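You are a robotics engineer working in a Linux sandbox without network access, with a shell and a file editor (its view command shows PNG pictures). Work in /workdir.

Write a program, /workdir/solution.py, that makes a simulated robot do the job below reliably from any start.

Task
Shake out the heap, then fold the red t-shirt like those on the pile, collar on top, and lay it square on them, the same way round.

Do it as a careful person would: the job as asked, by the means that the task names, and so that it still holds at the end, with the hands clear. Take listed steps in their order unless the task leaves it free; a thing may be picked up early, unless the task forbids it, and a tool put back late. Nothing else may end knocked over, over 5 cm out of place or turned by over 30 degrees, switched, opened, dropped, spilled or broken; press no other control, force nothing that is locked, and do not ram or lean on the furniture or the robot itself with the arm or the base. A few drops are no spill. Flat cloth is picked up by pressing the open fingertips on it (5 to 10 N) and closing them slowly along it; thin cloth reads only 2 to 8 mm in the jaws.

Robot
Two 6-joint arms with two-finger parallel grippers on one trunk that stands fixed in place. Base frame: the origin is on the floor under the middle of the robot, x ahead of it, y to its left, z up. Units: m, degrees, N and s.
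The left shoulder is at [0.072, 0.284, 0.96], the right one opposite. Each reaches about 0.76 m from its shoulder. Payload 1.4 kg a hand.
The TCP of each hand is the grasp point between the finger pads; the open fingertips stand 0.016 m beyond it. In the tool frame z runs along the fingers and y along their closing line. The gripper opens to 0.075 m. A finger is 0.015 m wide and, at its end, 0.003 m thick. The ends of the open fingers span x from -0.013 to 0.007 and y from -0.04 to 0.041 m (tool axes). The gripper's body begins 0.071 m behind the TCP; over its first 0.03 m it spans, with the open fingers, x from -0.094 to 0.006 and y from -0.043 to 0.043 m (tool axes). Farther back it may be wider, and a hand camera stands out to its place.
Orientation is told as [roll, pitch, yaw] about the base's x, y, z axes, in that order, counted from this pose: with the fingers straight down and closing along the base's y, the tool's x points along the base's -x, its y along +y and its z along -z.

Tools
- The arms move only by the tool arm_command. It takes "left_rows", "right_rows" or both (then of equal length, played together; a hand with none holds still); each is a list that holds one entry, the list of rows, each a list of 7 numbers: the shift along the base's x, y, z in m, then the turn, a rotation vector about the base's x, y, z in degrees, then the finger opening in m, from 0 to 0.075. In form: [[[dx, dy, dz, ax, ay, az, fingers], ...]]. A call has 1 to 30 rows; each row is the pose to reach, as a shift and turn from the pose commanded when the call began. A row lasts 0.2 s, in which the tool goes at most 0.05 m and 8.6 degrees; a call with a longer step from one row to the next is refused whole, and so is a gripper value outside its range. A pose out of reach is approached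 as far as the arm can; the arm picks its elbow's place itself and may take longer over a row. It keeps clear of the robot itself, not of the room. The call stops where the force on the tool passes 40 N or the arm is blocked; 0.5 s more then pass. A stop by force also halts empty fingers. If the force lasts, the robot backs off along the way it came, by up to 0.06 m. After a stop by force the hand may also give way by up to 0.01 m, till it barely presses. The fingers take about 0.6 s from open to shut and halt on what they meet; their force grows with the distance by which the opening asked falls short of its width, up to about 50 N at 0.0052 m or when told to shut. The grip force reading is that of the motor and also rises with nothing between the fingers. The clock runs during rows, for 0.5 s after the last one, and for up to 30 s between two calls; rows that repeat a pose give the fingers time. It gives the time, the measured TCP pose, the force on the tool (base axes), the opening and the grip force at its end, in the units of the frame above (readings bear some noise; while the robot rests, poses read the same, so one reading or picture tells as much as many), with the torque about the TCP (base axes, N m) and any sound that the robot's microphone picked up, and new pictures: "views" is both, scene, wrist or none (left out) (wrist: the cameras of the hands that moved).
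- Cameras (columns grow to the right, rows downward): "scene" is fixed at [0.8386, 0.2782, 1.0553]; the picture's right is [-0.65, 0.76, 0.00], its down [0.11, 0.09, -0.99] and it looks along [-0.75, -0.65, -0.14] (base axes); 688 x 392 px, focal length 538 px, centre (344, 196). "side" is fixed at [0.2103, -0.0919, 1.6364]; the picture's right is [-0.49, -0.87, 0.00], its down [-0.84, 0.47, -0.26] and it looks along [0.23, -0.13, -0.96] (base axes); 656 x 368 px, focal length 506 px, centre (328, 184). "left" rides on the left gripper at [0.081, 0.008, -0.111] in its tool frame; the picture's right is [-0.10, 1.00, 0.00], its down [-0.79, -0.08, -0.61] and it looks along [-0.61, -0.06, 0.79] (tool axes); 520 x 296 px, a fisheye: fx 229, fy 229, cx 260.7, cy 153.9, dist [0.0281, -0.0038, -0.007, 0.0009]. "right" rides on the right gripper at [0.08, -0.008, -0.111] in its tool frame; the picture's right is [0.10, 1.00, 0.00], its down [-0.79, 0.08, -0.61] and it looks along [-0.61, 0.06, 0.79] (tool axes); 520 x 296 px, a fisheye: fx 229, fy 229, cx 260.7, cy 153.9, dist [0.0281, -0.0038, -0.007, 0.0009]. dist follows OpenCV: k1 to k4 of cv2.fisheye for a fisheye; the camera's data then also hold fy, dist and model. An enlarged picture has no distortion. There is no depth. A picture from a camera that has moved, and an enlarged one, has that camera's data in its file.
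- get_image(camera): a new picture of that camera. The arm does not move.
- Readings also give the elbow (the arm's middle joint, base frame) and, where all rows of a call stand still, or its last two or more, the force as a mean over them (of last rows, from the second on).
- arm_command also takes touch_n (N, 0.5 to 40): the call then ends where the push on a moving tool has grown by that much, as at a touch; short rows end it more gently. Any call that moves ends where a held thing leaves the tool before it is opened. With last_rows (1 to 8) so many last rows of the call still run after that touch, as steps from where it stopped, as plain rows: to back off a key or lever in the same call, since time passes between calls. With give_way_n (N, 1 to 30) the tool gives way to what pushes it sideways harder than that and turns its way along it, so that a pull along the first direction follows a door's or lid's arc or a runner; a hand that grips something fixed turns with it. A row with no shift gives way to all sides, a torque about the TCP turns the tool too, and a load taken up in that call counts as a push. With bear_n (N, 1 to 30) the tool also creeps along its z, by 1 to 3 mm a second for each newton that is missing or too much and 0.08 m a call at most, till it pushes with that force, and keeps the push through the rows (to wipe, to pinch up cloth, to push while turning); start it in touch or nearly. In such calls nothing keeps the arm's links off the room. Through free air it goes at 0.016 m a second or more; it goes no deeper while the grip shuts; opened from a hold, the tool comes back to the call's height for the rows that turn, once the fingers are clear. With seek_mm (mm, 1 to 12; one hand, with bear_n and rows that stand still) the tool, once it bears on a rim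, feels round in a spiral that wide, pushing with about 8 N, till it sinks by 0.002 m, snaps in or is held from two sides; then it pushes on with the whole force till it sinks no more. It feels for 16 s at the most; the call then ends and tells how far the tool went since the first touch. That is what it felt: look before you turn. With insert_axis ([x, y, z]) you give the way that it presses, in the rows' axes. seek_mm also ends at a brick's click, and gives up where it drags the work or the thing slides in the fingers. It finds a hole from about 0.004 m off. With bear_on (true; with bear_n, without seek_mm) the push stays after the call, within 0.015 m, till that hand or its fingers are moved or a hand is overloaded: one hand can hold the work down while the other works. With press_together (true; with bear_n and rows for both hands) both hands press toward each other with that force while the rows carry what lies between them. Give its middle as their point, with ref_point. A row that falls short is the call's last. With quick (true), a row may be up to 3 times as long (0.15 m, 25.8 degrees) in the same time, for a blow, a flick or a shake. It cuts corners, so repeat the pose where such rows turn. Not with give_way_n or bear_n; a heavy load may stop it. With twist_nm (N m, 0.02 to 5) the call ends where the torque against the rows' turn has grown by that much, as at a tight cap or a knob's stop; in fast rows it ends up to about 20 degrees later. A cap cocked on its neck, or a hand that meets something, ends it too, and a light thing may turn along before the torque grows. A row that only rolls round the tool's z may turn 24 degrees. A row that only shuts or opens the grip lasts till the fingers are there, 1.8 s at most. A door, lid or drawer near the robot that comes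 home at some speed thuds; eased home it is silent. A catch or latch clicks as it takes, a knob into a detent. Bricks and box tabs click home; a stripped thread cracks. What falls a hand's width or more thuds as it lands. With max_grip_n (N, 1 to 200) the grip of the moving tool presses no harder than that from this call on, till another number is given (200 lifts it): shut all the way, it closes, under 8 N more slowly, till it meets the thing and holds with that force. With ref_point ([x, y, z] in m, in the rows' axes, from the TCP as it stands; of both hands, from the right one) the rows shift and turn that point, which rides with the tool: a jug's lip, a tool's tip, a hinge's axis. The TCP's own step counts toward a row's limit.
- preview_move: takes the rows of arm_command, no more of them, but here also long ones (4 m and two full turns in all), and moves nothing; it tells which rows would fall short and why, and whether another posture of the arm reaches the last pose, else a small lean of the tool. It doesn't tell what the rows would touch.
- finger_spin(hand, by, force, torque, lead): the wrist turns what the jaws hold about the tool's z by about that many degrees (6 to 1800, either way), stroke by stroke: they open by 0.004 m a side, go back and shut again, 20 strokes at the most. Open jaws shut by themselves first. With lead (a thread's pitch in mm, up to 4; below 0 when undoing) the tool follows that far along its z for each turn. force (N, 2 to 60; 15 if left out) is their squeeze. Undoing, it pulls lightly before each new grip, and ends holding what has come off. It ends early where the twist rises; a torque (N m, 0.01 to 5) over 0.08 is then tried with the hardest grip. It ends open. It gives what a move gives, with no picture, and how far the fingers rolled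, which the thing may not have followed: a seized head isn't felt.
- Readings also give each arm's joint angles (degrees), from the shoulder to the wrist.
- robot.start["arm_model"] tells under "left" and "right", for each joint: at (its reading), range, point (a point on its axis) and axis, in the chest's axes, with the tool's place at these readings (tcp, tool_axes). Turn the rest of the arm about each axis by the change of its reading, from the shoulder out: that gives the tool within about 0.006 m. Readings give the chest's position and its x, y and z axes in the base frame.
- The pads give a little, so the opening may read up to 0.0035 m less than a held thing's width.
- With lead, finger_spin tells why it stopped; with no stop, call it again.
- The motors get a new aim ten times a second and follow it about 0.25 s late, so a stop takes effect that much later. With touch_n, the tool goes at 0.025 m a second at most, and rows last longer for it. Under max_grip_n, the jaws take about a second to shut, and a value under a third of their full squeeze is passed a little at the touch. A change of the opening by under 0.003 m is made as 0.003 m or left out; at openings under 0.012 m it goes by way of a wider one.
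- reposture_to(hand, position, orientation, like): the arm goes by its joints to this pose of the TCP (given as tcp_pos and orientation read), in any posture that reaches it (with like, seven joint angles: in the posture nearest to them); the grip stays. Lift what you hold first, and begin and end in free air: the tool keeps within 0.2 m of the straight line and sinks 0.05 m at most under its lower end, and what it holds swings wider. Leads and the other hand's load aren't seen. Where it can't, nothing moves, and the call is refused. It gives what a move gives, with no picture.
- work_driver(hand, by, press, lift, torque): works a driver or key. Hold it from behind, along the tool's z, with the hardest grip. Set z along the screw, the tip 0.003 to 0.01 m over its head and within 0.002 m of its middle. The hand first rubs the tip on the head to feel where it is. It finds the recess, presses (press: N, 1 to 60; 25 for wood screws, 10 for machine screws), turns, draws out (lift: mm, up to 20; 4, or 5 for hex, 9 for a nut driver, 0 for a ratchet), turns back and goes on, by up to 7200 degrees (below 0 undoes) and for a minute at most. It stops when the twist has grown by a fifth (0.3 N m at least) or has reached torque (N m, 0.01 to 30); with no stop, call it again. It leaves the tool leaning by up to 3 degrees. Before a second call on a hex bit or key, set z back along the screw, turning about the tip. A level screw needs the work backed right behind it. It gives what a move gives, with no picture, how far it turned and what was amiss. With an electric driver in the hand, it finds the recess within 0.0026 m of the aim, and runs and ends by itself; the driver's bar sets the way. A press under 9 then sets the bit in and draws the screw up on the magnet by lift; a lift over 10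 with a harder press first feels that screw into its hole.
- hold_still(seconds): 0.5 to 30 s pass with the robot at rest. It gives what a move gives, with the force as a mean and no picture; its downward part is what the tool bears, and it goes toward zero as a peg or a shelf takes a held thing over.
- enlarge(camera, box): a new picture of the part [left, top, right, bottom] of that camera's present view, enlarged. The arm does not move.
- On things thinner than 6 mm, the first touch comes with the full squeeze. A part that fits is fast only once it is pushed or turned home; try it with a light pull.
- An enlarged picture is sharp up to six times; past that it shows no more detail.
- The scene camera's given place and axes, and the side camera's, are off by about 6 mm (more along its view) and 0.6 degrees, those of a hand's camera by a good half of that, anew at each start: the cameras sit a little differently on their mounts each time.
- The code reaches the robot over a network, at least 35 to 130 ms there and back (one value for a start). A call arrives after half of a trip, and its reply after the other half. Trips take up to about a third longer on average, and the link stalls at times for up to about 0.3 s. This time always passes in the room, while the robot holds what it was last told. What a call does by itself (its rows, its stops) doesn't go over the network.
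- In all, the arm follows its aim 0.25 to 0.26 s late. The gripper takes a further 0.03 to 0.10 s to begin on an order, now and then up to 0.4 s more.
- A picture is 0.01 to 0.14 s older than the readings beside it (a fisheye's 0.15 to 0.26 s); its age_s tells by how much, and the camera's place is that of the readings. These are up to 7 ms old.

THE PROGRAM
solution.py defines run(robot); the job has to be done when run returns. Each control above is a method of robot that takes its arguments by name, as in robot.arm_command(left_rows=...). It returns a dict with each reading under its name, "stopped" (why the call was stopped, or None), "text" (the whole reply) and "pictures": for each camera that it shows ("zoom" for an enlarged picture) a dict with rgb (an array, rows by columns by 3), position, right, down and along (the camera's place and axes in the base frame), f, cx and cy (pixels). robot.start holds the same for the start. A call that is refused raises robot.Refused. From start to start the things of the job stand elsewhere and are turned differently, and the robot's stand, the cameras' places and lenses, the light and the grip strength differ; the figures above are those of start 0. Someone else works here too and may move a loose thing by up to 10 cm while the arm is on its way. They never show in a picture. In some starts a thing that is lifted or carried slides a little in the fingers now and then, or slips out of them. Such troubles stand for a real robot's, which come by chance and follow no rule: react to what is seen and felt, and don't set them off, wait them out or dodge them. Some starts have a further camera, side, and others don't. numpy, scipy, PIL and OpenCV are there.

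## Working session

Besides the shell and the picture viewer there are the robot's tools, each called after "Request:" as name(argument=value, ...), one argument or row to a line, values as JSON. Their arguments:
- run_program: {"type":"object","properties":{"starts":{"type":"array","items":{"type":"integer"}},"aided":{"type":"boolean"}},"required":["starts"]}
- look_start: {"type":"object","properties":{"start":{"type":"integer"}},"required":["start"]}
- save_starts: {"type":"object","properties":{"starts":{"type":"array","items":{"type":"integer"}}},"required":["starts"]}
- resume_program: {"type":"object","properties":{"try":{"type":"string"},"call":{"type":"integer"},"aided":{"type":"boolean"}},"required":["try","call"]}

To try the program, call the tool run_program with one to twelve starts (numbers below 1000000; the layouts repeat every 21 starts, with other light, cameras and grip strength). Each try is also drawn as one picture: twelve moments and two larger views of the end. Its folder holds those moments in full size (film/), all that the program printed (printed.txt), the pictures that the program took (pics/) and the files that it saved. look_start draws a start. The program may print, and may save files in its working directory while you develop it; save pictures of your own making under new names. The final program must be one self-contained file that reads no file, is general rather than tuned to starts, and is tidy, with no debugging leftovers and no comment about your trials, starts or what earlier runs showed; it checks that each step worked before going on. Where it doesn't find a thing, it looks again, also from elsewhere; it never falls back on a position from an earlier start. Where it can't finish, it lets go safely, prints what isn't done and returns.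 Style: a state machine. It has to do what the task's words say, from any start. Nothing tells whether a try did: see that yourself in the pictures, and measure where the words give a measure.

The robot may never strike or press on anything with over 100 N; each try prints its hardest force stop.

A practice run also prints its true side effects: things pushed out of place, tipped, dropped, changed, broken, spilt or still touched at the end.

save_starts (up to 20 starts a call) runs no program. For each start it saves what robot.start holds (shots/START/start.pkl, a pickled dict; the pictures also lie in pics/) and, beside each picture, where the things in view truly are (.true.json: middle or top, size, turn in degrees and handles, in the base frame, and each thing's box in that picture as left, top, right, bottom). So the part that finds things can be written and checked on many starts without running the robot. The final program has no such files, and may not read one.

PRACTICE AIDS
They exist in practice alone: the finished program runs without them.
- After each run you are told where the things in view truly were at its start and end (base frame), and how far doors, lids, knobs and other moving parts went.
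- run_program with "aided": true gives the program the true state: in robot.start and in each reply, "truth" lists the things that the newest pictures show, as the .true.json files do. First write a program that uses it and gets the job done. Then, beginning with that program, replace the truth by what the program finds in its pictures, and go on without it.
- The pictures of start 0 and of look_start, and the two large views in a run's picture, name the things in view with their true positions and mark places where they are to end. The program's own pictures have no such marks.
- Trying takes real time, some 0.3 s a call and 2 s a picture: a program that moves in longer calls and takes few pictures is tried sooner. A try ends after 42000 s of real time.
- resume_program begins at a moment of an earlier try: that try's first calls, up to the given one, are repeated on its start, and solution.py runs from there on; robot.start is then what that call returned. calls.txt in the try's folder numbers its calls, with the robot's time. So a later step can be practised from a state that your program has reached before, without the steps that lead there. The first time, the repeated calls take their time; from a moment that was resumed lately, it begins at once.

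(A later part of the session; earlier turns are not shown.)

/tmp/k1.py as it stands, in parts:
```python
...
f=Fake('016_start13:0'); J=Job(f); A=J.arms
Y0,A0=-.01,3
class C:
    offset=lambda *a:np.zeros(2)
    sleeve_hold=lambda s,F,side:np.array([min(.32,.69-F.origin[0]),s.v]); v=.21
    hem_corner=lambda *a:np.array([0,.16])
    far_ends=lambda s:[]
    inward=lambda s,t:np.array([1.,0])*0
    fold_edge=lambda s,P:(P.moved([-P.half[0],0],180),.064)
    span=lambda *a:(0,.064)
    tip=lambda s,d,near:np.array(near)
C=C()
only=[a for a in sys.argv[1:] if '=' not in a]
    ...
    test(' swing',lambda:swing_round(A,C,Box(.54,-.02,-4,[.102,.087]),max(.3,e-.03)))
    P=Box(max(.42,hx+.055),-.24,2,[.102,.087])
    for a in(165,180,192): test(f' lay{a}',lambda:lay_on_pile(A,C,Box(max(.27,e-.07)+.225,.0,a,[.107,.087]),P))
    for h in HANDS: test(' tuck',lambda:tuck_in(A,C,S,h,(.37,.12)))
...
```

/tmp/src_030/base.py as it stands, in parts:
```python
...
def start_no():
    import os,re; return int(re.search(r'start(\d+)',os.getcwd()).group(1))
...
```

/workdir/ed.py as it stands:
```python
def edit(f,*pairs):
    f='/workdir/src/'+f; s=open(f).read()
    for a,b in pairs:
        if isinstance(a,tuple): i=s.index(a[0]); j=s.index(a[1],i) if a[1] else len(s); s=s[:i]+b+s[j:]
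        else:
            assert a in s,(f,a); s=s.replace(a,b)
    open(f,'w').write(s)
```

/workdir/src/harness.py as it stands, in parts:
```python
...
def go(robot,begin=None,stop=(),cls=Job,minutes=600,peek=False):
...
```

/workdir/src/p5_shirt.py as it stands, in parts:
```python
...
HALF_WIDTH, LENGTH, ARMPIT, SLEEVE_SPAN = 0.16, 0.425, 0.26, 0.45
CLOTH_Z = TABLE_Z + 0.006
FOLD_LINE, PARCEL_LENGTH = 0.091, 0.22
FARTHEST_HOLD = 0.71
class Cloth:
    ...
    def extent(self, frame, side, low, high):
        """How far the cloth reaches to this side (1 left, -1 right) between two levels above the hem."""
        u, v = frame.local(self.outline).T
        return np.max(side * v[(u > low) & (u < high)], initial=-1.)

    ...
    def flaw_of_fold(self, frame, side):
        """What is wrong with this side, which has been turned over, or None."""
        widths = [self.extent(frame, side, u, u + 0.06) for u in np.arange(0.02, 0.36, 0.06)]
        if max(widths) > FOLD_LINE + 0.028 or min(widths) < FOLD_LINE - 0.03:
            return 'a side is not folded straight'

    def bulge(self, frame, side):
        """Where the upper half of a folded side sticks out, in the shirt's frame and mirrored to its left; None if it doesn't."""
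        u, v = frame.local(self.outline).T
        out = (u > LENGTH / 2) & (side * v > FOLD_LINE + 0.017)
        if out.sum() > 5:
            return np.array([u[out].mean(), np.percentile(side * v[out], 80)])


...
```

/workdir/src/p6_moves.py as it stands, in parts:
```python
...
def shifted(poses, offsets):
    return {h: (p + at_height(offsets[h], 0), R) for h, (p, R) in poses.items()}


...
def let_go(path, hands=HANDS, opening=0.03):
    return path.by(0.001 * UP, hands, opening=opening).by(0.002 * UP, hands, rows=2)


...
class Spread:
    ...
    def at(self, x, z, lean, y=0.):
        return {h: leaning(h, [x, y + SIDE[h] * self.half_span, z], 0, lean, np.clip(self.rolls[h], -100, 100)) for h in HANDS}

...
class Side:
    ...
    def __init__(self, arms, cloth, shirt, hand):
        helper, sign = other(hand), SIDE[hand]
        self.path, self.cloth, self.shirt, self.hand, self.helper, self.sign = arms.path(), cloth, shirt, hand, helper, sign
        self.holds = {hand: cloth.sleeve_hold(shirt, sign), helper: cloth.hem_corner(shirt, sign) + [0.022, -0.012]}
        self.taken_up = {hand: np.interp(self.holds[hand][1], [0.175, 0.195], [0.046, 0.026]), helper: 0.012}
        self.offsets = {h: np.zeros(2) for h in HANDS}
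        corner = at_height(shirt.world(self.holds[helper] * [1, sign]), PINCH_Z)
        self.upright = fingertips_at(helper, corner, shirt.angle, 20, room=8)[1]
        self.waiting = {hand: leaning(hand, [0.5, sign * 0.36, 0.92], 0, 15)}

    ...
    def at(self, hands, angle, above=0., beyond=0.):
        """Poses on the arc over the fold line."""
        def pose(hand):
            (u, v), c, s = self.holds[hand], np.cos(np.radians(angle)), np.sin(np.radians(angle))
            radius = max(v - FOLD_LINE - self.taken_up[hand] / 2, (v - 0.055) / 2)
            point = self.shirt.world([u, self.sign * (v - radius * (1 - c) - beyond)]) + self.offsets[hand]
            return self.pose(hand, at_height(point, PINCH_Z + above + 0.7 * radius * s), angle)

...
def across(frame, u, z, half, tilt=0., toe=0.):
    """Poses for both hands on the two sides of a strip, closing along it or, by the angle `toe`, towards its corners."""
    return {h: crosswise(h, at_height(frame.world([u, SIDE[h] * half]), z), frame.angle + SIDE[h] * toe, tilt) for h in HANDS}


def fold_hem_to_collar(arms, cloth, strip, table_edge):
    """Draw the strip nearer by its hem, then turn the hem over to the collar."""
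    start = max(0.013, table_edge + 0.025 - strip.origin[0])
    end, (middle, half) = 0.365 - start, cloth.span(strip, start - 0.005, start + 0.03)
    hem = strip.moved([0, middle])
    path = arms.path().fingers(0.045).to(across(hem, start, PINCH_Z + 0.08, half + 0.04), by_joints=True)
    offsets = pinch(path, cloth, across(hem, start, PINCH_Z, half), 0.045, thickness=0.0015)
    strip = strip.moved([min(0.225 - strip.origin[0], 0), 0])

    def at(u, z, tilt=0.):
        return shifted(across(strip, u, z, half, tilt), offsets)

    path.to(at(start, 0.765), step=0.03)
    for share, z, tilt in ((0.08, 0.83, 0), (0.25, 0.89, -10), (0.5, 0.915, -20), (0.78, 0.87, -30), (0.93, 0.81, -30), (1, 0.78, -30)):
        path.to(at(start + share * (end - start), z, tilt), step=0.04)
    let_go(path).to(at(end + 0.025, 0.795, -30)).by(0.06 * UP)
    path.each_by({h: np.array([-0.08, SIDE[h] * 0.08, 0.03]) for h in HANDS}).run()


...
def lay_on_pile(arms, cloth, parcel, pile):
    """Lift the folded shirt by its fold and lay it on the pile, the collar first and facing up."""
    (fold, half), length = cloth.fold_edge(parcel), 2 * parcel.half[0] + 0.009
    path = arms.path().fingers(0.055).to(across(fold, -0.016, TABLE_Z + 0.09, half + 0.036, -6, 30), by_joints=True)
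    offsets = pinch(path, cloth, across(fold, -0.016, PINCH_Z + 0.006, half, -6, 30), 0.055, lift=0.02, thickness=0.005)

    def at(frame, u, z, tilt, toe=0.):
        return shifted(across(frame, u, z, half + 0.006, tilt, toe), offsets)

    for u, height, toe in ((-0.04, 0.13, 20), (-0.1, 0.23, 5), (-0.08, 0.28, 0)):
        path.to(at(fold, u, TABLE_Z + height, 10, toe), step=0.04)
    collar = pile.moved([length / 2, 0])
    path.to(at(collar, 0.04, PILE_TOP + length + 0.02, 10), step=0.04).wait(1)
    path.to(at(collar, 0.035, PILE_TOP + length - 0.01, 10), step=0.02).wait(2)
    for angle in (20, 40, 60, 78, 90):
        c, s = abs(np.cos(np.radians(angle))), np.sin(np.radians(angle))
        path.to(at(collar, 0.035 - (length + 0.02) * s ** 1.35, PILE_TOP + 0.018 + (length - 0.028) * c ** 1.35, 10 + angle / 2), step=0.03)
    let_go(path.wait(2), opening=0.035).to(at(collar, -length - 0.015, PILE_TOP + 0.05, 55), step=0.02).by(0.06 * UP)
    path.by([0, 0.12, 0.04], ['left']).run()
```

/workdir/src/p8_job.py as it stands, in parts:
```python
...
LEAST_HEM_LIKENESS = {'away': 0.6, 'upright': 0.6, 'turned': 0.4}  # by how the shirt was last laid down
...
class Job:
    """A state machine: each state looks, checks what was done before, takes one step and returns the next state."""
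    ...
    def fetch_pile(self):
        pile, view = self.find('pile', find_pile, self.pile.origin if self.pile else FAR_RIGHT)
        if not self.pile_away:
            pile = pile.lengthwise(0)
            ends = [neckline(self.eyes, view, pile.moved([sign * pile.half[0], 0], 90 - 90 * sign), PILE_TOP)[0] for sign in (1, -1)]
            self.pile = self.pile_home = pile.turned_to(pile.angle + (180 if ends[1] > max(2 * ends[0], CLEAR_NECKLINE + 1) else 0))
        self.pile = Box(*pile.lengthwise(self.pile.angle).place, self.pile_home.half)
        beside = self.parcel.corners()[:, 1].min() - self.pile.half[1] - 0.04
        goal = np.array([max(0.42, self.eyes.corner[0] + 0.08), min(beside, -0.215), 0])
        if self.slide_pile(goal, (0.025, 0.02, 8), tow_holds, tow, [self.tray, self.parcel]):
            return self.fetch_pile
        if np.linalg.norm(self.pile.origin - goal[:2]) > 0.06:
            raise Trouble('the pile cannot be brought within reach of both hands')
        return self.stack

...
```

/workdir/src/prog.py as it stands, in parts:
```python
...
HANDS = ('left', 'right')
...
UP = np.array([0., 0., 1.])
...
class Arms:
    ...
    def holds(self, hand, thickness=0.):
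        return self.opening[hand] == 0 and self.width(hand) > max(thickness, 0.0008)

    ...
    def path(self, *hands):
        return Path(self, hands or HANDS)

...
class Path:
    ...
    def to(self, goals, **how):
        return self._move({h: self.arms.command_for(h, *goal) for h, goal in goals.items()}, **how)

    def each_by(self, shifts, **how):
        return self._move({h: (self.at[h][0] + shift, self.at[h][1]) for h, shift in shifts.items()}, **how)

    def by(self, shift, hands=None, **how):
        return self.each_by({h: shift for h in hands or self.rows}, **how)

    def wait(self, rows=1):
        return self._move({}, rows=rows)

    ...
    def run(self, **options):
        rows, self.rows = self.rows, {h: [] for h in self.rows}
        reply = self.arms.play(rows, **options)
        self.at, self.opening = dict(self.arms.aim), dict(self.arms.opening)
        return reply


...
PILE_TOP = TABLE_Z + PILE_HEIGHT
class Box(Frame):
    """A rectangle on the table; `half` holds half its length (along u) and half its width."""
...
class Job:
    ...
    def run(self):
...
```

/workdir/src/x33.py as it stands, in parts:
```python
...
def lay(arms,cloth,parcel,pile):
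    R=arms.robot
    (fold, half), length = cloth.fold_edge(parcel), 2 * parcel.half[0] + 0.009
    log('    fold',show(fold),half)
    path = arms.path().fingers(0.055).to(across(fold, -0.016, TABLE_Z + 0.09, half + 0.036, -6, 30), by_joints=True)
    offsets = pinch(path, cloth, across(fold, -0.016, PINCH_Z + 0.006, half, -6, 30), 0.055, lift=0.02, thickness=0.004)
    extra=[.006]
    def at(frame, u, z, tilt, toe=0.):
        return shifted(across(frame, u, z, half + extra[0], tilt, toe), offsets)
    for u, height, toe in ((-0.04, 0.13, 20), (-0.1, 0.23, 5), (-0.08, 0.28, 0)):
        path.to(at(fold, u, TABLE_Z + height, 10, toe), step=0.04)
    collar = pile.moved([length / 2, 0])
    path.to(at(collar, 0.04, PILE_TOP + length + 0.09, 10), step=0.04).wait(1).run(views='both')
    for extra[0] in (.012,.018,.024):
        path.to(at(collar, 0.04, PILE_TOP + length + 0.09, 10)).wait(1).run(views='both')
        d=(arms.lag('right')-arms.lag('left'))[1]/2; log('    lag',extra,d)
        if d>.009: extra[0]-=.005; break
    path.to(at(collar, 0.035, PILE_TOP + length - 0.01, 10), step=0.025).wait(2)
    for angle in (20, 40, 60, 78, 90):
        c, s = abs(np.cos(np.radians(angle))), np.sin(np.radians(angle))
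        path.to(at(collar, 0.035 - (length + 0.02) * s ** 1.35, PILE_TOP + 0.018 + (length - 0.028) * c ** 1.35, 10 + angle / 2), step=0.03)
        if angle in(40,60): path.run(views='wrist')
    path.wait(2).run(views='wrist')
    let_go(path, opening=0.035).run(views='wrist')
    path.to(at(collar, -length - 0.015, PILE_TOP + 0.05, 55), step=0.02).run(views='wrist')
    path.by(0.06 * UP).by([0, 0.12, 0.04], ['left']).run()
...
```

View /workdir/view/a.jpg

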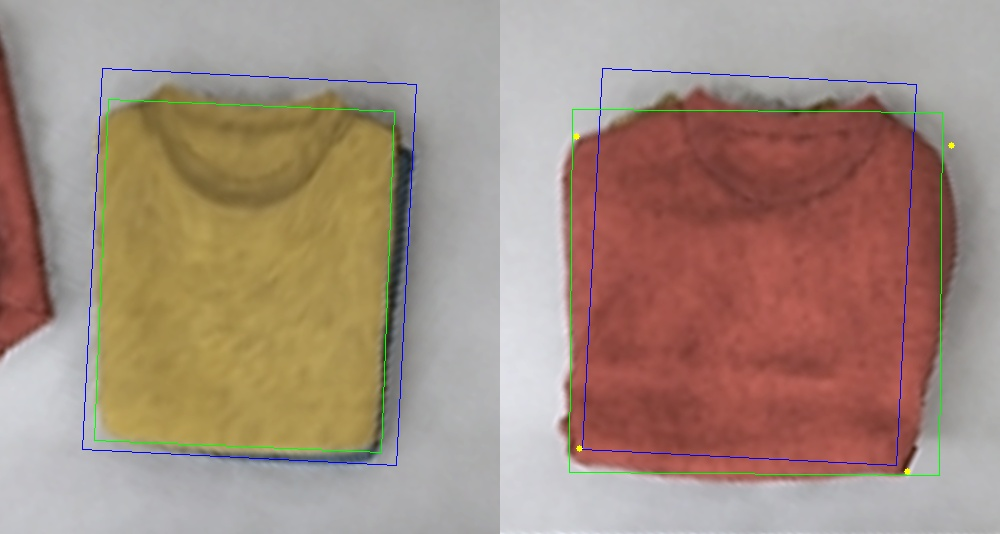

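```bash
cd /workdir; cp -r src exp/src_033; cat ed.py; python3 - <<'E'
from ed import edit
edit('p5_shirt.py',("FOLD_LINE, PARCEL_LENGTH = 0.091, 0.22","FOLD_LINE, PARCEL_LENGTH = 0.085, 0.21"),
 ("if max(widths) > FOLD_LINE + 0.028 or min(widths) < FOLD_LINE - 0.03:","if max(widths) > FOLD_LINE + 0.032 or min(widths) < FOLD_LINE - 0.03:"),
 ("side * v > FOLD_LINE + 0.017)","side * v > FOLD_LINE + 0.027)"))
edit('p6_moves.py',
 ("""        self.taken_up = {hand: np.interp(self.holds[hand][1], [0.175, 0.195], [0.046, 0.026]), helper: 0.012}
""","""        excess = cloth.extent(shirt, -sign, ARMPIT, LENGTH) - FOLD_LINE
        evening_out = np.clip(excess, -0.01, 0.01) if excess < 0.04 else 0.
        taken_up = np.interp(self.holds[hand][1], [0.175, 0.195], [0.042, 0.031])
        self.pivots = {hand: FOLD_LINE - evening_out + taken_up / 2, helper: FOLD_LINE + 0.011}
"""),
 ("radius = max(v - FOLD_LINE - self.taken_up[hand] / 2, (v - 0.055) / 2)","radius = max(v - self.pivots[hand], (v - 0.05) / 2)"),
 ("end, (middle, half) = 0.365 - start","end, (middle, half) = 0.375 - start"),
 ("lift=0.02, thickness=0.005)","lift=0.02, thickness=0.004)"),
 (("    path.to(at(collar, 0.04, PILE_TOP + length + 0.02, 10)","    path.by([0, 0.12, 0.04], ['left']).run()"),
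"""    path.to(at(collar, 0.03, PILE_TOP + length + 0.025, 25), step=0.04).wait(1)
    path.to(at(collar, 0.025, PILE_TOP + length - 0.01, 25), step=0.02).wait(2)
    for angle in (20, 40, 60, 78, 90):
        c, s = abs(np.cos(np.radians(angle))), np.sin(np.radians(angle))
        u, z = 0.025 - (length + 0.008) * s ** 1.35, PILE_TOP + 0.013 + (length - 0.023) * c ** 1.35
        path.to(at(collar, u, z, 25 + angle / 3), step=0.03)
    let_go(path.wait(2), opening=0.03).each_by({h: -0.04 * path.at[h][1][:, 2] for h in HANDS}, step=0.02).by(0.06 * UP)
"""))
E
python3 build.py; sed -n '/^def lay_on_pile/,$p' src/p6_moves.py; python3 /tmp/k1.py fold half lay swing page 2>&1 | cut -c1-220
```

```text
def edit(f,*pairs):
    f='/workdir/src/'+f; s=open(f).read()
    for a,b in pairs:
        if isinstance(a,tuple): i=s.index(a[0]); j=s.index(a[1],i) if a[1] else len(s); s=s[:i]+b+s[j:]
        else:
            assert a in s,(f,a); s=s.replace(a,b)
    open(f,'w').write(s)
def lay_on_pile(arms, cloth, parcel, pile):
    """Lift the folded shirt by its fold and lay it on the pile, the collar first and facing up."""
    (fold, half), length = cloth.fold_edge(parcel), 2 * parcel.half[0] + 0.009
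    path = arms.path().fingers(0.055).to(across(fold, -0.016, TABLE_Z + 0.09, half + 0.036, -6, 30), by_joints=True)
    offsets = pinch(path, cloth, across(fold, -0.016, PINCH_Z + 0.006, half, -6, 30), 0.055, lift=0.02, thickness=0.004)

    def at(frame, u, z, tilt, toe=0.):
        return shifted(across(frame, u, z, half + 0.006, tilt, toe), offsets)

    for u, height, toe in ((-0.04, 0.13, 20), (-0.1, 0.23, 5), (-0.08, 0.28, 0)):
        path.to(at(fold, u, TABLE_Z + height, 10, toe), step=0.04)
    collar = pile.moved([length / 2, 0])
    path.to(at(collar, 0.03, PILE_TOP + length + 0.025, 25), step=0.04).wait(1)
    path.to(at(collar, 0.025, PILE_TOP + length - 0.01, 25), step=0.02).wait(2)
    for angle in (20, 40, 60, 78, 90):
        c, s = abs(np.cos(np.radians(angle))), np.sin(np.radians(angle))
        u, z = 0.025 - (length + 0.008) * s ** 1.35, PILE_TOP + 0.013 + (length - 0.023) * c ** 1.35
        path.to(at(collar, u, z, 25 + angle / 3), step=0.03)
    let_go(path.wait(2), opening=0.03).each_by({h: -0.04 * path.at[h][1][:, 2] for h in HANDS}, step=0.02).by(0.06 * UP)
    path.by([0, 0.12, 0.04], ['left']).run()
hem_x 0.295
 page t 0 AttributeError("'C' object has no attribute 'extent'") bad 0 [] []
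 page t 0 AttributeError("'C' object has no attribute 'extent'") bad 0 [] []
 fold left t 0 AttributeError("'C' object has no attribute 'extent'") bad 0 [] []
 fold right t 0 AttributeError("'C' object has no attribute 'extent'") bad 0 [] []
 fold left t 0 AttributeError("'C' object has no attribute 'extent'") bad 0 [] []
 fold right t 0 AttributeError("'C' object has no attribute 'extent'") bad 0 [] []
 half t 18  bad 0 [] []
 swing t 25  bad 0 [] []
 lay165 t 34  bad 11 [((9, 'right', 8), array([ 0.3 , -0.33,  0.83]), array([ -27.,  -13.,  169.,   -1.,   48., -119.])), ((9, 'right', 9), array([ 0.29, -0.34,  0.84]), array([ -31.,  -18.,  168.,    7.,   47., -123.]))
 lay180 t 34  bad 11 [((9, 'right', 8), array([ 0.3 , -0.33,  0.83]), array([ -27.,  -13.,  169.,   -1.,   48., -119.])), ((9, 'right', 9), array([ 0.29, -0.34,  0.84]), array([ -31.,  -18.,  168.,    7.,   47., -123.]))
 lay192 t 34  bad 11 [((9, 'right', 9), array([ 0.3 , -0.33,  0.83]), array([ -27.,  -13.,  169.,   -1.,   48., -119.])), ((9, 'right', 10), array([ 0.29, -0.34,  0.84]), array([ -31.,  -18.,  168.,    7.,   47., -123.])
hem_x 0.295
 page t 0 AttributeError("'C' object has no attribute 'extent'") bad 0 [] []
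 page t 0 AttributeError("'C' object has no attribute 'extent'") bad 0 [] []
 fold left t 0 AttributeError("'C' object has no attribute 'extent'") bad 0 [] []
 fold right t 0 AttributeError("'C' object has no attribute 'extent'") bad 0 [] []
 fold left t 0 AttributeError("'C' object has no attribute 'extent'") bad 0 [] []
 fold right t 0 AttributeError("'C' object has no attribute 'extent'") bad 0 [] []
 half t 18  bad 0 [] []
 swing t 25  bad 0 [] []
 lay165 t 34  bad 11 [((9, 'right', 8), array([ 0.3 , -0.33,  0.83]), array([ -27.,  -13.,  169.,   -1.,   48., -119.])), ((9, 'right', 9), array([ 0.29, -0.34,  0.84]), array([ -31.,  -18.,  168.,    7.,   47., -123.]))
 lay180 t 34  bad 11 [((9, 'right', 8), array([ 0.3 , -0.33,  0.83]), array([ -27.,  -13.,  169.,   -1.,   48., -119.])), ((9, 'right', 9), array([ 0.29, -0.34,  0.84]), array([ -31.,  -18.,  168.,    7.,   47., -123.]))
 lay192 t 34  bad 11 [((9, 'right', 9), array([ 0.3 , -0.33,  0.83]), array([ -27.,  -13.,  169.,   -1.,   48., -119.])), ((9, 'right', 10), array([ 0.29, -0.34,  0.84]), array([ -31.,  -18.,  168.,    7.,   47., -123.])
hem_x 0.315
 page t 0 AttributeError("'C' object has no attribute 'extent'") bad 0 [] []
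 page t 0 AttributeError("'C' object has no attribute 'extent'") bad 0 [] []
 fold left t 0 AttributeError("'C' object has no attribute 'extent'") bad 0 [] []
 fold right t 0 AttributeError("'C' object has no attribute 'extent'") bad 0 [] []
 fold left t 0 AttributeError("'C' object has no attribute 'extent'") bad 0 [] []
 fold right t 0 AttributeError("'C' object has no attribute 'extent'") bad 0 [] []
 half t 18  bad 0 [] []
 swing t 25  bad 0 [] []
 lay165 t 34  bad 11 [((9, 'right', 8), array([ 0.3 , -0.33,  0.83]), array([ -27.,  -13.,  169.,   -1.,   48., -119.])), ((9, 'right', 9), array([ 0.29, -0.34,  0.84]), array([ -31.,  -18.,  168.,    7.,   47., -123.]))
 lay180 t 34  bad 11 [((9, 'right', 8), array([ 0.3 , -0.33,  0.83]), array([ -27.,  -13.,  169.,   -1.,   48., -119.])), ((9, 'right', 9), array([ 0.29, -0.34,  0.84]), array([ -31.,  -18.,  168.,    7.,   47., -123.]))
 lay192 t 34  bad 11 [((9, 'right', 9), array([ 0.3 , -0.33,  0.83]), array([ -27.,  -13.,  169.,   -1.,   48., -119.])), ((9, 'right', 10), array([ 0.29, -0.34,  0.84]), array([ -31.,  -18.,  168.,    7.,   47., -123.])
hem_x 0.365
 page t 0 AttributeError("'C' object has no attribute 'extent'") bad 0 [] []
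 page t 0 AttributeError("'C' object has no attribute 'extent'") bad 0 [] []
 fold left t 0 AttributeError("'C' object has no attribute 'extent'") bad 0 [] []
 fold right t 0 AttributeError("'C' object has no attribute 'extent'") bad 0 [] []
 fold left t 0 AttributeError("'C' object has no attribute 'extent'") bad 0 [] []
 fold right t 0 AttributeError("'C' object has no attribute 'extent'") bad 0 [] []
 half t 18  bad 0 [] []
 swing t 24  bad 0 [] []
 lay165 t 34  bad 11 [((9, 'right', 8), array([ 0.3 , -0.33,  0.83]), array([ -27.,  -13.,  169.,   -1.,   48., -119.])), ((9, 'right', 9), array([ 0.29, -0.34,  0.84]), array([ -31.,  -18.,  168.,    7.,   47., -123.]))
 lay180 t 34  bad 11 [((9, 'right', 8), array([ 0.3 , -0.33,  0.83]), array([ -27.,  -13.,  169.,   -1.,   48., -119.])), ((9, 'right', 9), array([ 0.29, -0.34,  0.84]), array([ -31.,  -18.,  168.,    7.,   47., -123.]))
 lay192 t 34  bad 11 [((9, 'right', 9), array([ 0.3 , -0.33,  0.83]), array([ -27.,  -13.,  169.,   -1.,   48., -119.])), ((9, 'right', 10), array([ 0.29, -0.34,  0.84]), array([ -31.,  -18.,  168.,    7.,   47., -123.])
hem_x 0.39
 page t 0 AttributeError("'C' object has no attribute 'extent'") bad 0 [] []
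 page t 0 AttributeError("'C' object has no attribute 'extent'") bad 0 [] []
 fold left t 0 AttributeError("'C' object has no attribute 'extent'") bad 0 [] []
 fold right t 0 AttributeError("'C' object has no attribute 'extent'") bad 0 [] []
 fold left t 0 AttributeError("'C' object has no attribute 'extent'") bad 0 [] []
 fold right t 0 AttributeError("'C' object has no attribute 'extent'") bad 0 [] []
 half t 18  bad 0 [] []
 swing t 24  bad 0 [] []
 lay165 t 34  bad 7 [((9, 'right', 11), array([ 0.32, -0.34,  0.83]), array([ -29.,  -10.,  170.,  -11.,   45., -119.])), ((9, 'right', 12), array([ 0.32, -0.34,  0.86]), array([ -29.,  -19.,  166.,    3.,   45., -119.])
 lay180 t 34  bad 7 [((9, 'right', 11), array([ 0.32, -0.34,  0.83]), array([ -29.,  -10.,  170.,  -11.,   45., -119.])), ((9, 'right', 12), array([ 0.32, -0.34,  0.86]), array([ -29.,  -19.,  166.,    3.,   45., -119.])
 lay192 t 35  bad 7 [((9, 'right', 14), array([ 0.32, -0.34,  0.83]), array([ -29.,  -10.,  170.,  -11.,   45., -119.])), ((9, 'right', 15), array([ 0.32, -0.34,  0.86]), array([ -29.,  -19.,  166.,    3.,   45., -119.])
```

```bash
cd /workdir; python3 - <<'E'
from ed import edit
edit('p6_moves.py',
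 ("""    def at(frame, u, z, tilt, toe=0.):
        return shifted(across(frame, u, z, half + 0.006, tilt, toe), offsets)
""","""    def at(frame, u, z, tilt, toe=0., outward=0.006):
        return shifted(across(frame, u, z, half + outward, tilt, toe), offsets)
"""),
 (("    let_go(path.wait(2), opening=0.03).each_by",None),
"""    let_go(path.wait(2), opening=0.03).to(at(collar, -length - 0.01, PILE_TOP + 0.036, 55, outward=0.022), step=0.02)
    path.to(at(collar, -length - 0.01, PILE_TOP + 0.11, 40, outward=0.03)).by([0, 0.12, 0.04], ['left']).run()
"""))
s=open('/tmp/k1.py').read().replace("    span=lambda *a:(0,.064)\n","    span=lambda *a:(0,.064)\n    extent=lambda *a:.095\n").replace("max(.27,e-.07)+.225,.0,a,[.107,.087]","max(.3,e-.03)+.17,.02,a,[.105,.087]").replace("P=Box(max(.42,hx+.055),-.24,2,","P=Box(max(.42,e+.08)+DX,-.22,2,").replace("Y0,A0=-.01,3","Y0,A0=-.01,3; DX=0")
open('/tmp/k1.py','w').write(s)
E
python3 build.py; python3 /tmp/k1.py fold lay page 2>&1 | cut -c1-260 | grep -v "bad 0 \[\] \[\]"; echo; python3 /tmp/k1.py lay180 DX=-.02 2>&1 | cut -c1-260;  python3 /tmp/k1.py lay180 DX=.02 2>&1 | cut -c1-260; cat fake.py | head -60
```

```text
hem_x 0.295
 lay165 t 34  bad 0 [] ['call 9 arm 0.118@0 body 0.011@1l']
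 lay180 t 33  bad 0 [] ['call 9 arm 0.118@0 body 0.011@1l']
 lay192 t 33  bad 0 [] ['call 9 arm 0.118@0 body 0.011@1l']
hem_x 0.295
 lay165 t 34  bad 0 [] ['call 9 arm 0.118@0 body 0.011@1l']
 lay180 t 33  bad 0 [] ['call 9 arm 0.118@0 body 0.011@1l']
 lay192 t 33  bad 0 [] ['call 9 arm 0.118@0 body 0.011@1l']
hem_x 0.315
 lay165 t 34  bad 0 [] ['call 9 arm 0.118@0 body 0.011@1l']
 lay180 t 33  bad 0 [] ['call 9 arm 0.118@0 body 0.011@1l']
 lay192 t 33  bad 0 [] ['call 9 arm 0.118@0 body 0.011@1l']
hem_x 0.365
hem_x 0.39

hem_x 0.295
 lay180 t 33  bad 0 [] ['call 9 arm 0.118@0 body 0.009@0l']
hem_x 0.295
 lay180 t 33  bad 0 [] ['call 9 arm 0.118@0 body 0.009@0l']
hem_x 0.315
 lay180 t 33  bad 0 [] ['call 9 arm 0.118@0 body 0.009@0l']
hem_x 0.365
 lay180 t 33  bad 0 [] ['call 9 arm 0.118@0 body 0.009@1l']
hem_x 0.39
 lay180 t 34  bad 0 [] []
hem_x 0.295
 lay180 t 34  bad 0 [] []
hem_x 0.295
 lay180 t 34  bad 0 [] []
hem_x 0.315
 lay180 t 34  bad 0 [] []
hem_x 0.365
 lay180 t 34  bad 0 [] []
hem_x 0.39
 lay180 t 34  bad 0 [] []
"""Kinematic stand-in to catch crashes and unreachable rows: python3 fake.py RUN:CALL ..."""
import sys,os,pickle,runpy,re,json,glob; sys.path.insert(0,'/workdir/src')
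from dev import *
import prog; from prog import *
sys.path.insert(0,'/workdir'); from coll import arm_gap,body_gap
class Fake:
    class Refused(Exception): pass
    def __init__(s,spec):
        T={}; run,c=spec.split(':'); L=load(run); L=L[:int(c)+1] if int(c)>=0 else L; s.start={}; pics={}
        for _,_,_,r in L:
            s.start.update(r); pics.update(r.get('pictures',{}))
            for t in r.get('truth',[]): T[t['name']]=t
        pics.setdefault('zoom',pics['scene']); s.start['pictures']=pics
        s.start['truth']=list(T.values()); s.start['stopped']=None; s.start['text']=''; s.r=dict(s.start); s.t0=s.r['t']; s.p={h:read_pose(s.r,h) for h in HANDS}; s.bad=[]; s.close=[]; s.n=0
    def arm_command(s,**kw):
        r=s.r=dict(s.r); s.n+=1; seq={h:[s.p[h]]*31 for h in HANDS}
        for h in HANDS:
            if h+'_rows' not in kw: continue
            rows=np.array(kw[h+'_rows'][0]); k=3 if kw.get('quick') else 1; prev=np.zeros(7)
            for i,w in enumerate(rows):
                assert np.linalg.norm(w[:3]-prev[:3])<=.05*k and np.linalg.norm(to_rotvec(from_rotvec(w[3:6])@from_rotvec(prev[3:6]).T))<=8.6*k,('step',h); prev=w
                p,R=s.p[h][0]+w[:3],from_rotvec(w[3:6])@s.p[h][1]
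                seq[h][i]=(p,R)
                if slack(h,p,R)<0: s.bad.append((s.n,h,i,p,inverse(h,p,R)))
            s.p[h]=p,R; r[h+'_tcp_pos']=list(p); r[h+'_orientation']=list(Rotation.from_matrix(R@DOWN).as_euler('xyz',degrees=True)); r[h+'_gripper_width']=max(w[6],.004)
        ok=[i for i in range(len(rows)) if all(inverse(h,*seq[h][i]) is not None for h in HANDS)]
        if ok:
            g=min((arm_gap({h:seq[h][i] for h in HANDS}),i) for i in ok); b=min((body_gap(h,*seq[h][i]),i,h) for i in ok for h in HANDS)
            if g[0]<.055 or b[0]<.015: s.close.append(f'call {s.n} arm {g[0]:.3f}@{g[1]} body {b[0]:.3f}@{b[1]}{b[2][0]}')
        r['t']=r['t']+.2*len(rows)+.6; return r
    def __getattr__(s,n): return lambda **kw:s.r
if __name__=='__main__':
  for spec in sys.argv[1:]:
    n=re.search(r'(\d+)(:-?\d+)?$',spec).group(1); d=f'/tmp/fake_start{n}'; os.makedirs(d,exist_ok=True); os.chdir(d); os.system('rm -f *'); f=Fake(spec)
    if os.path.exists('/tmp/patch.py'): exec(open('/tmp/patch.py').read())
    try: runpy.run_path('/workdir/solution.py')['run'](f)
    except Exception as e:
        import traceback; print(n,[l.strip()[:130] for l in traceback.format_exc().splitlines() if "File" in l or "Error" in l or 'Trouble' in l][-5:])
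    print(spec,'t %.0f'%(f.r['t']-f.t0),len(f.bad),f.bad[:3],f.close)
```

```bash
cd /workdir; python3 - <<'E'
from ed import edit
edit('p8_job.py',("max(0.42, self.eyes.corner[0] + 0.08)","max(0.435, self.eyes.corner[0] + 0.08)"))
E
python3 build.py
cat > solution.py <<'E'
import sys; sys.path.insert(0,'/workdir/src')
from harness import *
n=start_no()
if n in(126,133,144,143): prog.LEAST_HEM_LIKENESS['turned']=1
class J(Job):
    def check_stack(self):
        self.visits['check_stack']=3
        return Job.check_stack(self)
def run(robot):
    go(robot,minutes=170,cls=J)
E
cat smoke.py | head -30; for r in 031_start121 031_start125; do python3 smoke.py $r 2>&1 | tail -3 | cut -c1-200; done; python3 /tmp/k9.py 2>&1 | tail -5 | cut -c1-200; rm -rf exp/src_034; cp -r src exp/src_034; df -h /workdir | tail -1
```

```text
"""smoke.py RUN : runs each state of a recorded run once on the kinematic fake with the recorded pictures"""
import sys,os; sys.path.insert(0,'/workdir'); os.makedirs('/tmp/fake_start1',exist_ok=True); os.chdir('/tmp/fake_start1')
from fake import *
from tops import eyes_for
R=sys.argv[1]; L=load(R); txt=open(f'/workdir/runs/{R}/log.txt').read().split('\n')
f=Fake(R+':0'); job=Job(f); E,_,_=eyes_for(R); E.robot=f; job.eyes=E; job.arms.joint_errors=E.joint_errors
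_off=Cloth.offset; aims={}; n=0
for l in txt:
    if l.startswith('#'): n=int(l[1:].split()[0])
    m=re.match(r'\s+offset (\w+)',l)
    if m: aims.setdefault(m[1],[]).append(n)
def offset(s,reply,hand,point):
    k=next((k for k in aims[hand] if cur[0]<k<=cur[1]),None)
    if k is None: return np.zeros(2)
    try: return _off(s,L[k][3],hand,point)
    except Trouble as t: print('     offset:',t); return np.zeros(2)
Cloth.offset=offset
def stretch(s,most): s.half_span=min(most,.22)
Spread.stretch=stretch
states=[(l.split()[1],int(l.split()[3])) for l in txt if l.startswith('==')]
for (st,n),(nxt,m) in zip(states[1:],states[2:]+[('',len(L))]):
    cur=n,m; views=[k for k in range(n+1,min(m+1,len(L))) if L[k][1]=='arm_command' and 'right' in L[k][3].get('pictures',{}) and L[k][3]['right_tcp_pos'][2]>1.2]
    zooms=[L[k][3] for k in range(n+1,min(m+1,len(L))) if L[k][1]=='enlarge']
    def look(point): return E.survey(L[views.pop(0) if len(views)>1 else views[0]][3],'right')
    job.look=look
    if zooms: f.enlarge=lambda **k:zooms.pop(0) if len(zooms)>1 else zooms[0]
    else: E.enlarged=lambda v,p:v
    if zooms and 'enlarged' in E.__dict__: del E.enlarged
    job.arms.path().to({'left':ASIDE['left'],'right':viewpoint(MIDDLE)},by_joints=True,opening=0.).run(); f.bad=[]; f.close=[]; job.visits[st]+=1
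    try: r=getattr(job,st)(); r=r and r.__name__
    def look(point): return E.survey(L[views.pop(0) if len(views)>1 else views[0]][3],'right')
                                                                         ~~~~~^^^
IndexError: list index out of range
    def look(point): return E.survey(L[views.pop(0) if len(views)>1 else views[0]][3],'right')
                                                                         ~~~~~^^^
IndexError: list index out of range
16 ?
17 ?
18 ?
19 ?
20 ?
/dev/vda        252G  4.6G   77G   6% /
```

```bash
cd /workdir; python3 smoke.py 031_start125 2>&1 | cut -c1-160 | head -40; head -20 /tmp/k9.py
```

```text
park_tray 1 -> park_tray   
park_tray 5 -> inspect_shirt   
inspect_shirt 6 -> inspect_shirt   
inspect_shirt 19 -> inspect_shirt   
inspect_shirt 28 -> inspect_shirt   
inspect_shirt 38 -> inspect_shirt   
inspect_shirt 47 -> inspect_shirt   
inspect_shirt 57 -> inspect_shirt   
inspect_shirt 66 -> inspect_shirt   
inspect_shirt 75 -> fold_left   
fold_left 77 -> fold_right   
fold_right 85 -> fold_in_half   
fold_in_half 93 -> turn_round   
turn_round 98 -> check_turn   
check_turn 104 -> fetch_pile   
fetch_pile 105 -> fetch_pile   
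fetch_pile 110 -> fetch_pile   
fetch_pile 113 -> fetch_pile   
fetch_pile 116 -> stack   
stack 117 -> check_stack   ['call 108 arm 0.111@1 body 0.007@2l']
starting over: the shirt does not lie square on the pile with its collar in the middle
check_stack 123 -> return_pile   
Traceback (most recent call last):
  File "/workdir/smoke.py", line 30, in <module>
    try: r=getattr(job,st)(); r=r and r.__name__
           ~~~~~~~~~~~~~~~^^
  File "/workdir/src/prog.py", line 1744, in return_pile
    pile = self.find('pile', find_stack if self.stacked else find_pile, self.pile.origin)[0]
           ~~~~~~~~~^^^^^^^^^^^^^^^^^^^^^^^^^^^^^^^^^^^^^^^^^^^^^^^^^^^^^^^^^^^^^^^^^^^^^
  File "/workdir/src/prog.py", line 1482, in find
    view = self.look(place)
  File "/workdir/smoke.py", line 24, in look
    def look(point): return E.survey(L[views.pop(0) if len(views)>1 else views[0]][3],'right')
                                                                         ~~~~~^^^
IndexError: list index out of range
import sys; sys.path.insert(0,'/tmp')
from k1 import *
import glob,re
from multiprocessing import Pool
E={n:e for e,ns in {.2:(7,8,12,14,15),.25:(1,2,3,9,13,16,17,19),.3:(0,5,6,11,20),.35:(4,10),.4:(18,)}.items() for n in ns}
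from layouts import layout
half=np.array([.102,.084])
def one(n):
    p=layout(n).get('folded yellow t-shirt')
    if not p: return f'{n} ?'
    e=E[n]; pile=Box(*p['centre'][:2],wrap(p['yaw']+90),half); home=pile.place; parcel=Box(max(.29,e-.02)+.21,.02,175,half); tray=Box(min(e+.54,.79),-.39,0,[.13,.1]); o=f'{n} e{e} {home}'
    for goal,tol,hf,mv,obs in((np.array([max(.42,e+.08),-.215,0]),(.025,.02,8),tow_holds,tow,[parcel,tray]),(home,(.014,.014,7),push_holds,push,[tray])):
        o+=' | '+mv.__name__
        for i in range(8):
            plan=plan_slide(pile,goal,np.array(tol),hf,lambda pl:np.all([b.gap(pl,half)>.02 for b in obs]+[pl[:,0]>e+.05],axis=0))
            if not plan: break
            A.path().to({'left':ASIDE['left'],'right':viewpoint(pile.origin)},by_joints=True,opening=0.).run(); f.bad=[]; f.close=[]
            mv(A,plan[0],pile.place,plan[1]); o+=' %.2f'%np.linalg.norm(plan[1][:2]-pile.origin)+'!'*bool(f.bad)+'?'*bool(f.close); pile=Box(*plan[1],half)
        o+=f' off {pile.place-goal}'
    return o
```

Request:
run_program(
  starts=[126,127,130,133,134,135,136,138,139,143,144,146],
  aided=true,
)

```text
start 126: the program ran to its end; ended at 457 s after 132 calls; force stops 2, the hardest at 40 N; side effects: none; picture: runs/034_start126/film.png
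truly, at the start (base frame, m): red t-shirt middle [0.406, -0.313, 0.774], its own corners (two of the hem, then the upper outer ends) [[0.34, -0.314, 0.742], [0.387, -0.317, 0.742], [0.435, -0.407, 0.741], [0.357, -0.24, 0.741]], the middle of its top edge [0.479, -0.313, 0.747], 19% lying open; folded yellow t-shirt middle [0.468, -0.65, 0.771], turned -88.0 degrees; folded blue t-shirt middle [0.468, -0.657, 0.75], turned -90.0 degrees; cardboard flat middle [0.591, 0.096, 0.767], turned -113.0 degrees
truly, at the end (base frame, m): red t-shirt middle [0.461, -0.651, 0.789], its own corners (two of the hem, then the upper outer ends) [[0.508, -0.561, 0.75], [0.475, -0.775, 0.742], [0.547, -0.697, 0.783], [0.506, -0.58, 0.784]], the middle of its top edge [0.602, -0.628, 0.776], 36% lying open

start 127: the program ran to its end; ended at 369 s after 97 calls; force stops 0; side effects: none; picture: runs/034_start127/film.png
truly, at the start (base frame, m): red t-shirt middle [0.344, -0.327, 0.774], its own corners (two of the hem, then the upper outer ends) [[0.41, -0.326, 0.742], [0.363, -0.323, 0.742], [0.315, -0.233, 0.741], [0.393, -0.4, 0.741]], the middle of its top edge [0.271, -0.327, 0.747], 19% lying open; cardboard flat middle [0.528, 0.086, 0.767], turned -66.0 degrees
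truly, at the end (base frame, m): red t-shirt middle [0.451, -0.765, 0.795], its own corners (two of the hem, then the upper outer ends) [[0.495, -0.642, 0.768], [0.545, -0.789, 0.786], [0.481, -0.764, 0.798], [0.484, -0.808, 0.792]], the middle of its top edge [0.565, -0.718, 0.783], 30% lying open

start 130: the program ran to its end; ended at 545 s after 151 calls; force stops 0; side effects: none; picture: runs/034_start130/film.png
truly, at the start (base frame, m): red t-shirt middle [0.456, -0.313, 0.774], its own corners (two of the hem, then the upper outer ends) [[0.39, -0.314, 0.742], [0.437, -0.317, 0.742], [0.485, -0.407, 0.741], [0.407, -0.241, 0.741]], the middle of its top edge [0.529, -0.313, 0.747], 19% lying open
truly, at the end (base frame, m): red t-shirt middle [0.549, -0.798, 0.785], its own corners (two of the hem, then the upper outer ends) [[0.585, -0.709, 0.761], [0.587, -0.913, 0.75], [0.684, -0.878, 0.793], [0.578, -0.725, 0.79]], the middle of its top edge [0.656, -0.697, 0.759], 40% lying open

start 133: the program ran to its end; ended at 424 s after 118 calls; force stops 0; side effects: none; picture: runs/034_start133/film.png
truly, at the start (base frame, m): red t-shirt middle [0.306, -0.363, 0.774], its own corners (two of the hem, then the upper outer ends) [[0.24, -0.364, 0.742], [0.287, -0.367, 0.742], [0.335, -0.457, 0.741], [0.257, -0.29, 0.741]], the middle of its top edge [0.379, -0.363, 0.747], 19% lying open; cardboard flat middle [0.421, 0.017, 0.767], turned -108.0 degrees; folded yellow t-shirt middle [0.463, -0.747, 0.771], turned -101.0 degrees; folded blue t-shirt middle [0.459, -0.759, 0.75], turned -104.0 degrees
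truly, at the end (base frame, m): red t-shirt middle [0.438, -0.743, 0.794], its own corners (two of the hem, then the upper outer ends) [[0.536, -0.67, 0.753], [0.478, -0.858, 0.788], [0.472, -0.802, 0.804], [0.494, -0.728, 0.788]], the middle of its top edge [0.565, -0.773, 0.783], 31% lying open

start 134: the program ran to its end; ended at 358 s after 101 calls; force stops 1, the hardest at 40 N; side effects: none; picture: runs/034_start134/film.png
truly, at the start (base frame, m): red t-shirt middle [0.294, -0.327, 0.774], its own corners (two of the hem, then the upper outer ends) [[0.36, -0.326, 0.742], [0.313, -0.323, 0.742], [0.265, -0.233, 0.741], [0.343, -0.4, 0.741]], the middle of its top edge [0.221, -0.327, 0.747], 19% lying open; cardboard flat middle [0.456, 0.084, 0.767], turned -67.0 degrees; folded yellow t-shirt middle [0.401, -0.652, 0.771], turned -110.0 degrees; folded blue t-shirt middle [0.396, -0.657, 0.75], turned -112.0 degrees
truly, at the end (base frame, m): red t-shirt middle [0.393, -0.642, 0.792], its own corners (two of the hem, then the upper outer ends) [[0.47, -0.568, 0.745], [0.412, -0.774, 0.794], [0.43, -0.74, 0.791], [0.426, -0.615, 0.788]], the middle of its top edge [0.527, -0.658, 0.778], 33% lying open

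start 135: the program ran to its end; ended at 425 s after 123 calls; force stops 0; side effects: kids pile was pushed out of place; picture: runs/034_start135/film.png
truly, at the start (base frame, m): red t-shirt middle [0.344, -0.327, 0.774], its own corners (two of the hem, then the upper outer ends) [[0.41, -0.326, 0.742], [0.363, -0.323, 0.742], [0.315, -0.233, 0.741], [0.393, -0.4, 0.741]], the middle of its top edge [0.271, -0.327, 0.747], 19% lying open; cardboard flat middle [0.526, 0.038, 0.767], turned -81.0 degrees
truly, at the end (base frame, m): red t-shirt middle [0.498, -0.736, 0.795], its own corners (two of the hem, then the upper outer ends) [[0.538, -0.654, 0.786], [0.596, -0.807, 0.789], [0.555, -0.746, 0.784], [0.533, -0.73, 0.794]], the middle of its top edge [0.61, -0.666, 0.783], 32% lying open

start 136: the program ran to its end; ended at 426 s after 111 calls; force stops 0; side effects: none; picture: runs/034_start136/film.png
truly, at the start (base frame, m): red t-shirt middle [0.444, -0.327, 0.774], its own corners (two of the hem, then the upper outer ends) [[0.51, -0.326, 0.742], [0.463, -0.323, 0.742], [0.415, -0.233, 0.741], [0.493, -0.4, 0.741]], the middle of its top edge [0.371, -0.327, 0.747], 19% lying open
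truly, at the end (base frame, m): red t-shirt middle [0.533, -0.801, 0.793], its own corners (two of the hem, then the upper outer ends) [[0.645, -0.717, 0.787], [0.572, -0.928, 0.745], [0.548, -0.866, 0.794], [0.546, -0.78, 0.786]], the middle of its top edge [0.656, -0.803, 0.783], 33% lying open

start 138: the program ran to its end; ended at 367 s after 97 calls; force stops 1, the hardest at 40 N; side effects: none; picture: runs/034_start138/film.png
truly, at the start (base frame, m): red t-shirt middle [0.294, -0.277, 0.774], its own corners (two of the hem, then the upper outer ends) [[0.36, -0.276, 0.742], [0.313, -0.273, 0.742], [0.265, -0.183, 0.741], [0.343, -0.35, 0.741]], the middle of its top edge [0.221, -0.277, 0.747], 19% lying open; cardboard flat middle [0.477, 0.136, 0.767], turned -109.0 degrees; folded yellow t-shirt middle [0.437, -0.66, 0.771], turned -68.0 degrees
truly, at the end (base frame, m): red t-shirt middle [0.436, -0.681, 0.795], its own corners (two of the hem, then the upper outer ends) [[0.466, -0.586, 0.787], [0.516, -0.742, 0.791], [0.493, -0.654, 0.789], [0.458, -0.667, 0.787]], the middle of its top edge [0.551, -0.634, 0.783], 32% lying open

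start 139: the program ran to its end; ended at 491 s after 138 calls; force stops 0; side effects: none; picture: runs/034_start139/film.png
truly, at the start (base frame, m): red t-shirt middle [0.356, -0.263, 0.774], its own corners (two of the hem, then the upper outer ends) [[0.29, -0.264, 0.742], [0.337, -0.267, 0.742], [0.385, -0.357, 0.741], [0.307, -0.191, 0.741]], the middle of its top edge [0.429, -0.263, 0.747], 19% lying open; cardboard flat middle [0.487, 0.104, 0.767], turned -97.0 degrees; folded yellow t-shirt middle [0.571, -0.627, 0.771], turned -69.0 degrees
truly, at the end (base frame, m): red t-shirt middle [0.544, -0.641, 0.795], its own corners (two of the hem, then the upper outer ends) [[0.585, -0.565, 0.785], [0.613, -0.746, 0.742], [0.597, -0.665, 0.791], [0.582, -0.607, 0.782]], the middle of its top edge [0.67, -0.594, 0.783], 32% lying open

start 143: the program ran to its end; ended at 592 s after 172 calls; force stops 0; side effects: none; picture: runs/034_start143/film.png
truly, at the start (base frame, m): red t-shirt middle [0.356, -0.363, 0.774], its own corners (two of the hem, then the upper outer ends) [[0.29, -0.364, 0.742], [0.337, -0.367, 0.742], [0.385, -0.457, 0.741], [0.307, -0.291, 0.741]], the middle of its top edge [0.429, -0.363, 0.747], 19% lying open; cardboard flat middle [0.545, 0.054, 0.767], turned -77.0 degrees
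truly, at the end (base frame, m): red t-shirt middle [0.368, 0.138, 0.755], its own corners (two of the hem, then the upper outer ends) [[0.315, 0.071, 0.747], [0.358, 0.059, 0.752], [0.386, 0.097, 0.76], [0.309, 0.164, 0.745]], the middle of its top edge [0.325, 0.025, 0.742], 26% lying open

start 144: the program ran to its end; ended at 657 s after 200 calls; force stops 0; side effects: none; picture: runs/034_start144/film.png
truly, at the start (base frame, m): red t-shirt middle [0.506, -0.263, 0.774], its own corners (two of the hem, then the upper outer ends) [[0.44, -0.264, 0.742], [0.487, -0.267, 0.742], [0.535, -0.357, 0.741], [0.457, -0.19, 0.741]], the middle of its top edge [0.579, -0.263, 0.747], 19% lying open
truly, at the end (base frame, m): red t-shirt middle [0.559, -0.008, 0.744], its own corners (two of the hem, then the upper outer ends) [[0.421, -0.214, 0.742], [0.392, 0.015, 0.662], [0.543, 0.103, 0.741], [0.662, -0.168, 0.752]], the middle of its top edge [0.673, 0.086, 0.758], 70% lying open; cardboard flat middle [0.782, -0.369, 0.767], turned -177.0 degrees

start 146: the program ran to its end; ended at 465 s after 127 calls; force stops 1, the hardest at 40 N; side effects: none; picture: runs/034_start146/film.png
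truly, at the start (base frame, m): red t-shirt middle [0.406, -0.313, 0.774], its own corners (two of the hem, then the upper outer ends) [[0.34, -0.314, 0.742], [0.387, -0.317, 0.742], [0.435, -0.407, 0.741], [0.357, -0.24, 0.741]], the middle of its top edge [0.479, -0.313, 0.747], 19% lying open; cardboard flat middle [0.589, 0.086, 0.767], turned -87.0 degrees
truly, at the end (base frame, m): red t-shirt middle [0.588, -0.715, 0.796], its own corners (two of the hem, then the upper outer ends) [[0.643, -0.598, 0.742], [0.643, -0.816, 0.792], [0.631, -0.792, 0.798], [0.636, -0.702, 0.783]], the middle of its top edge [0.718, -0.734, 0.783], 31% lying open
```

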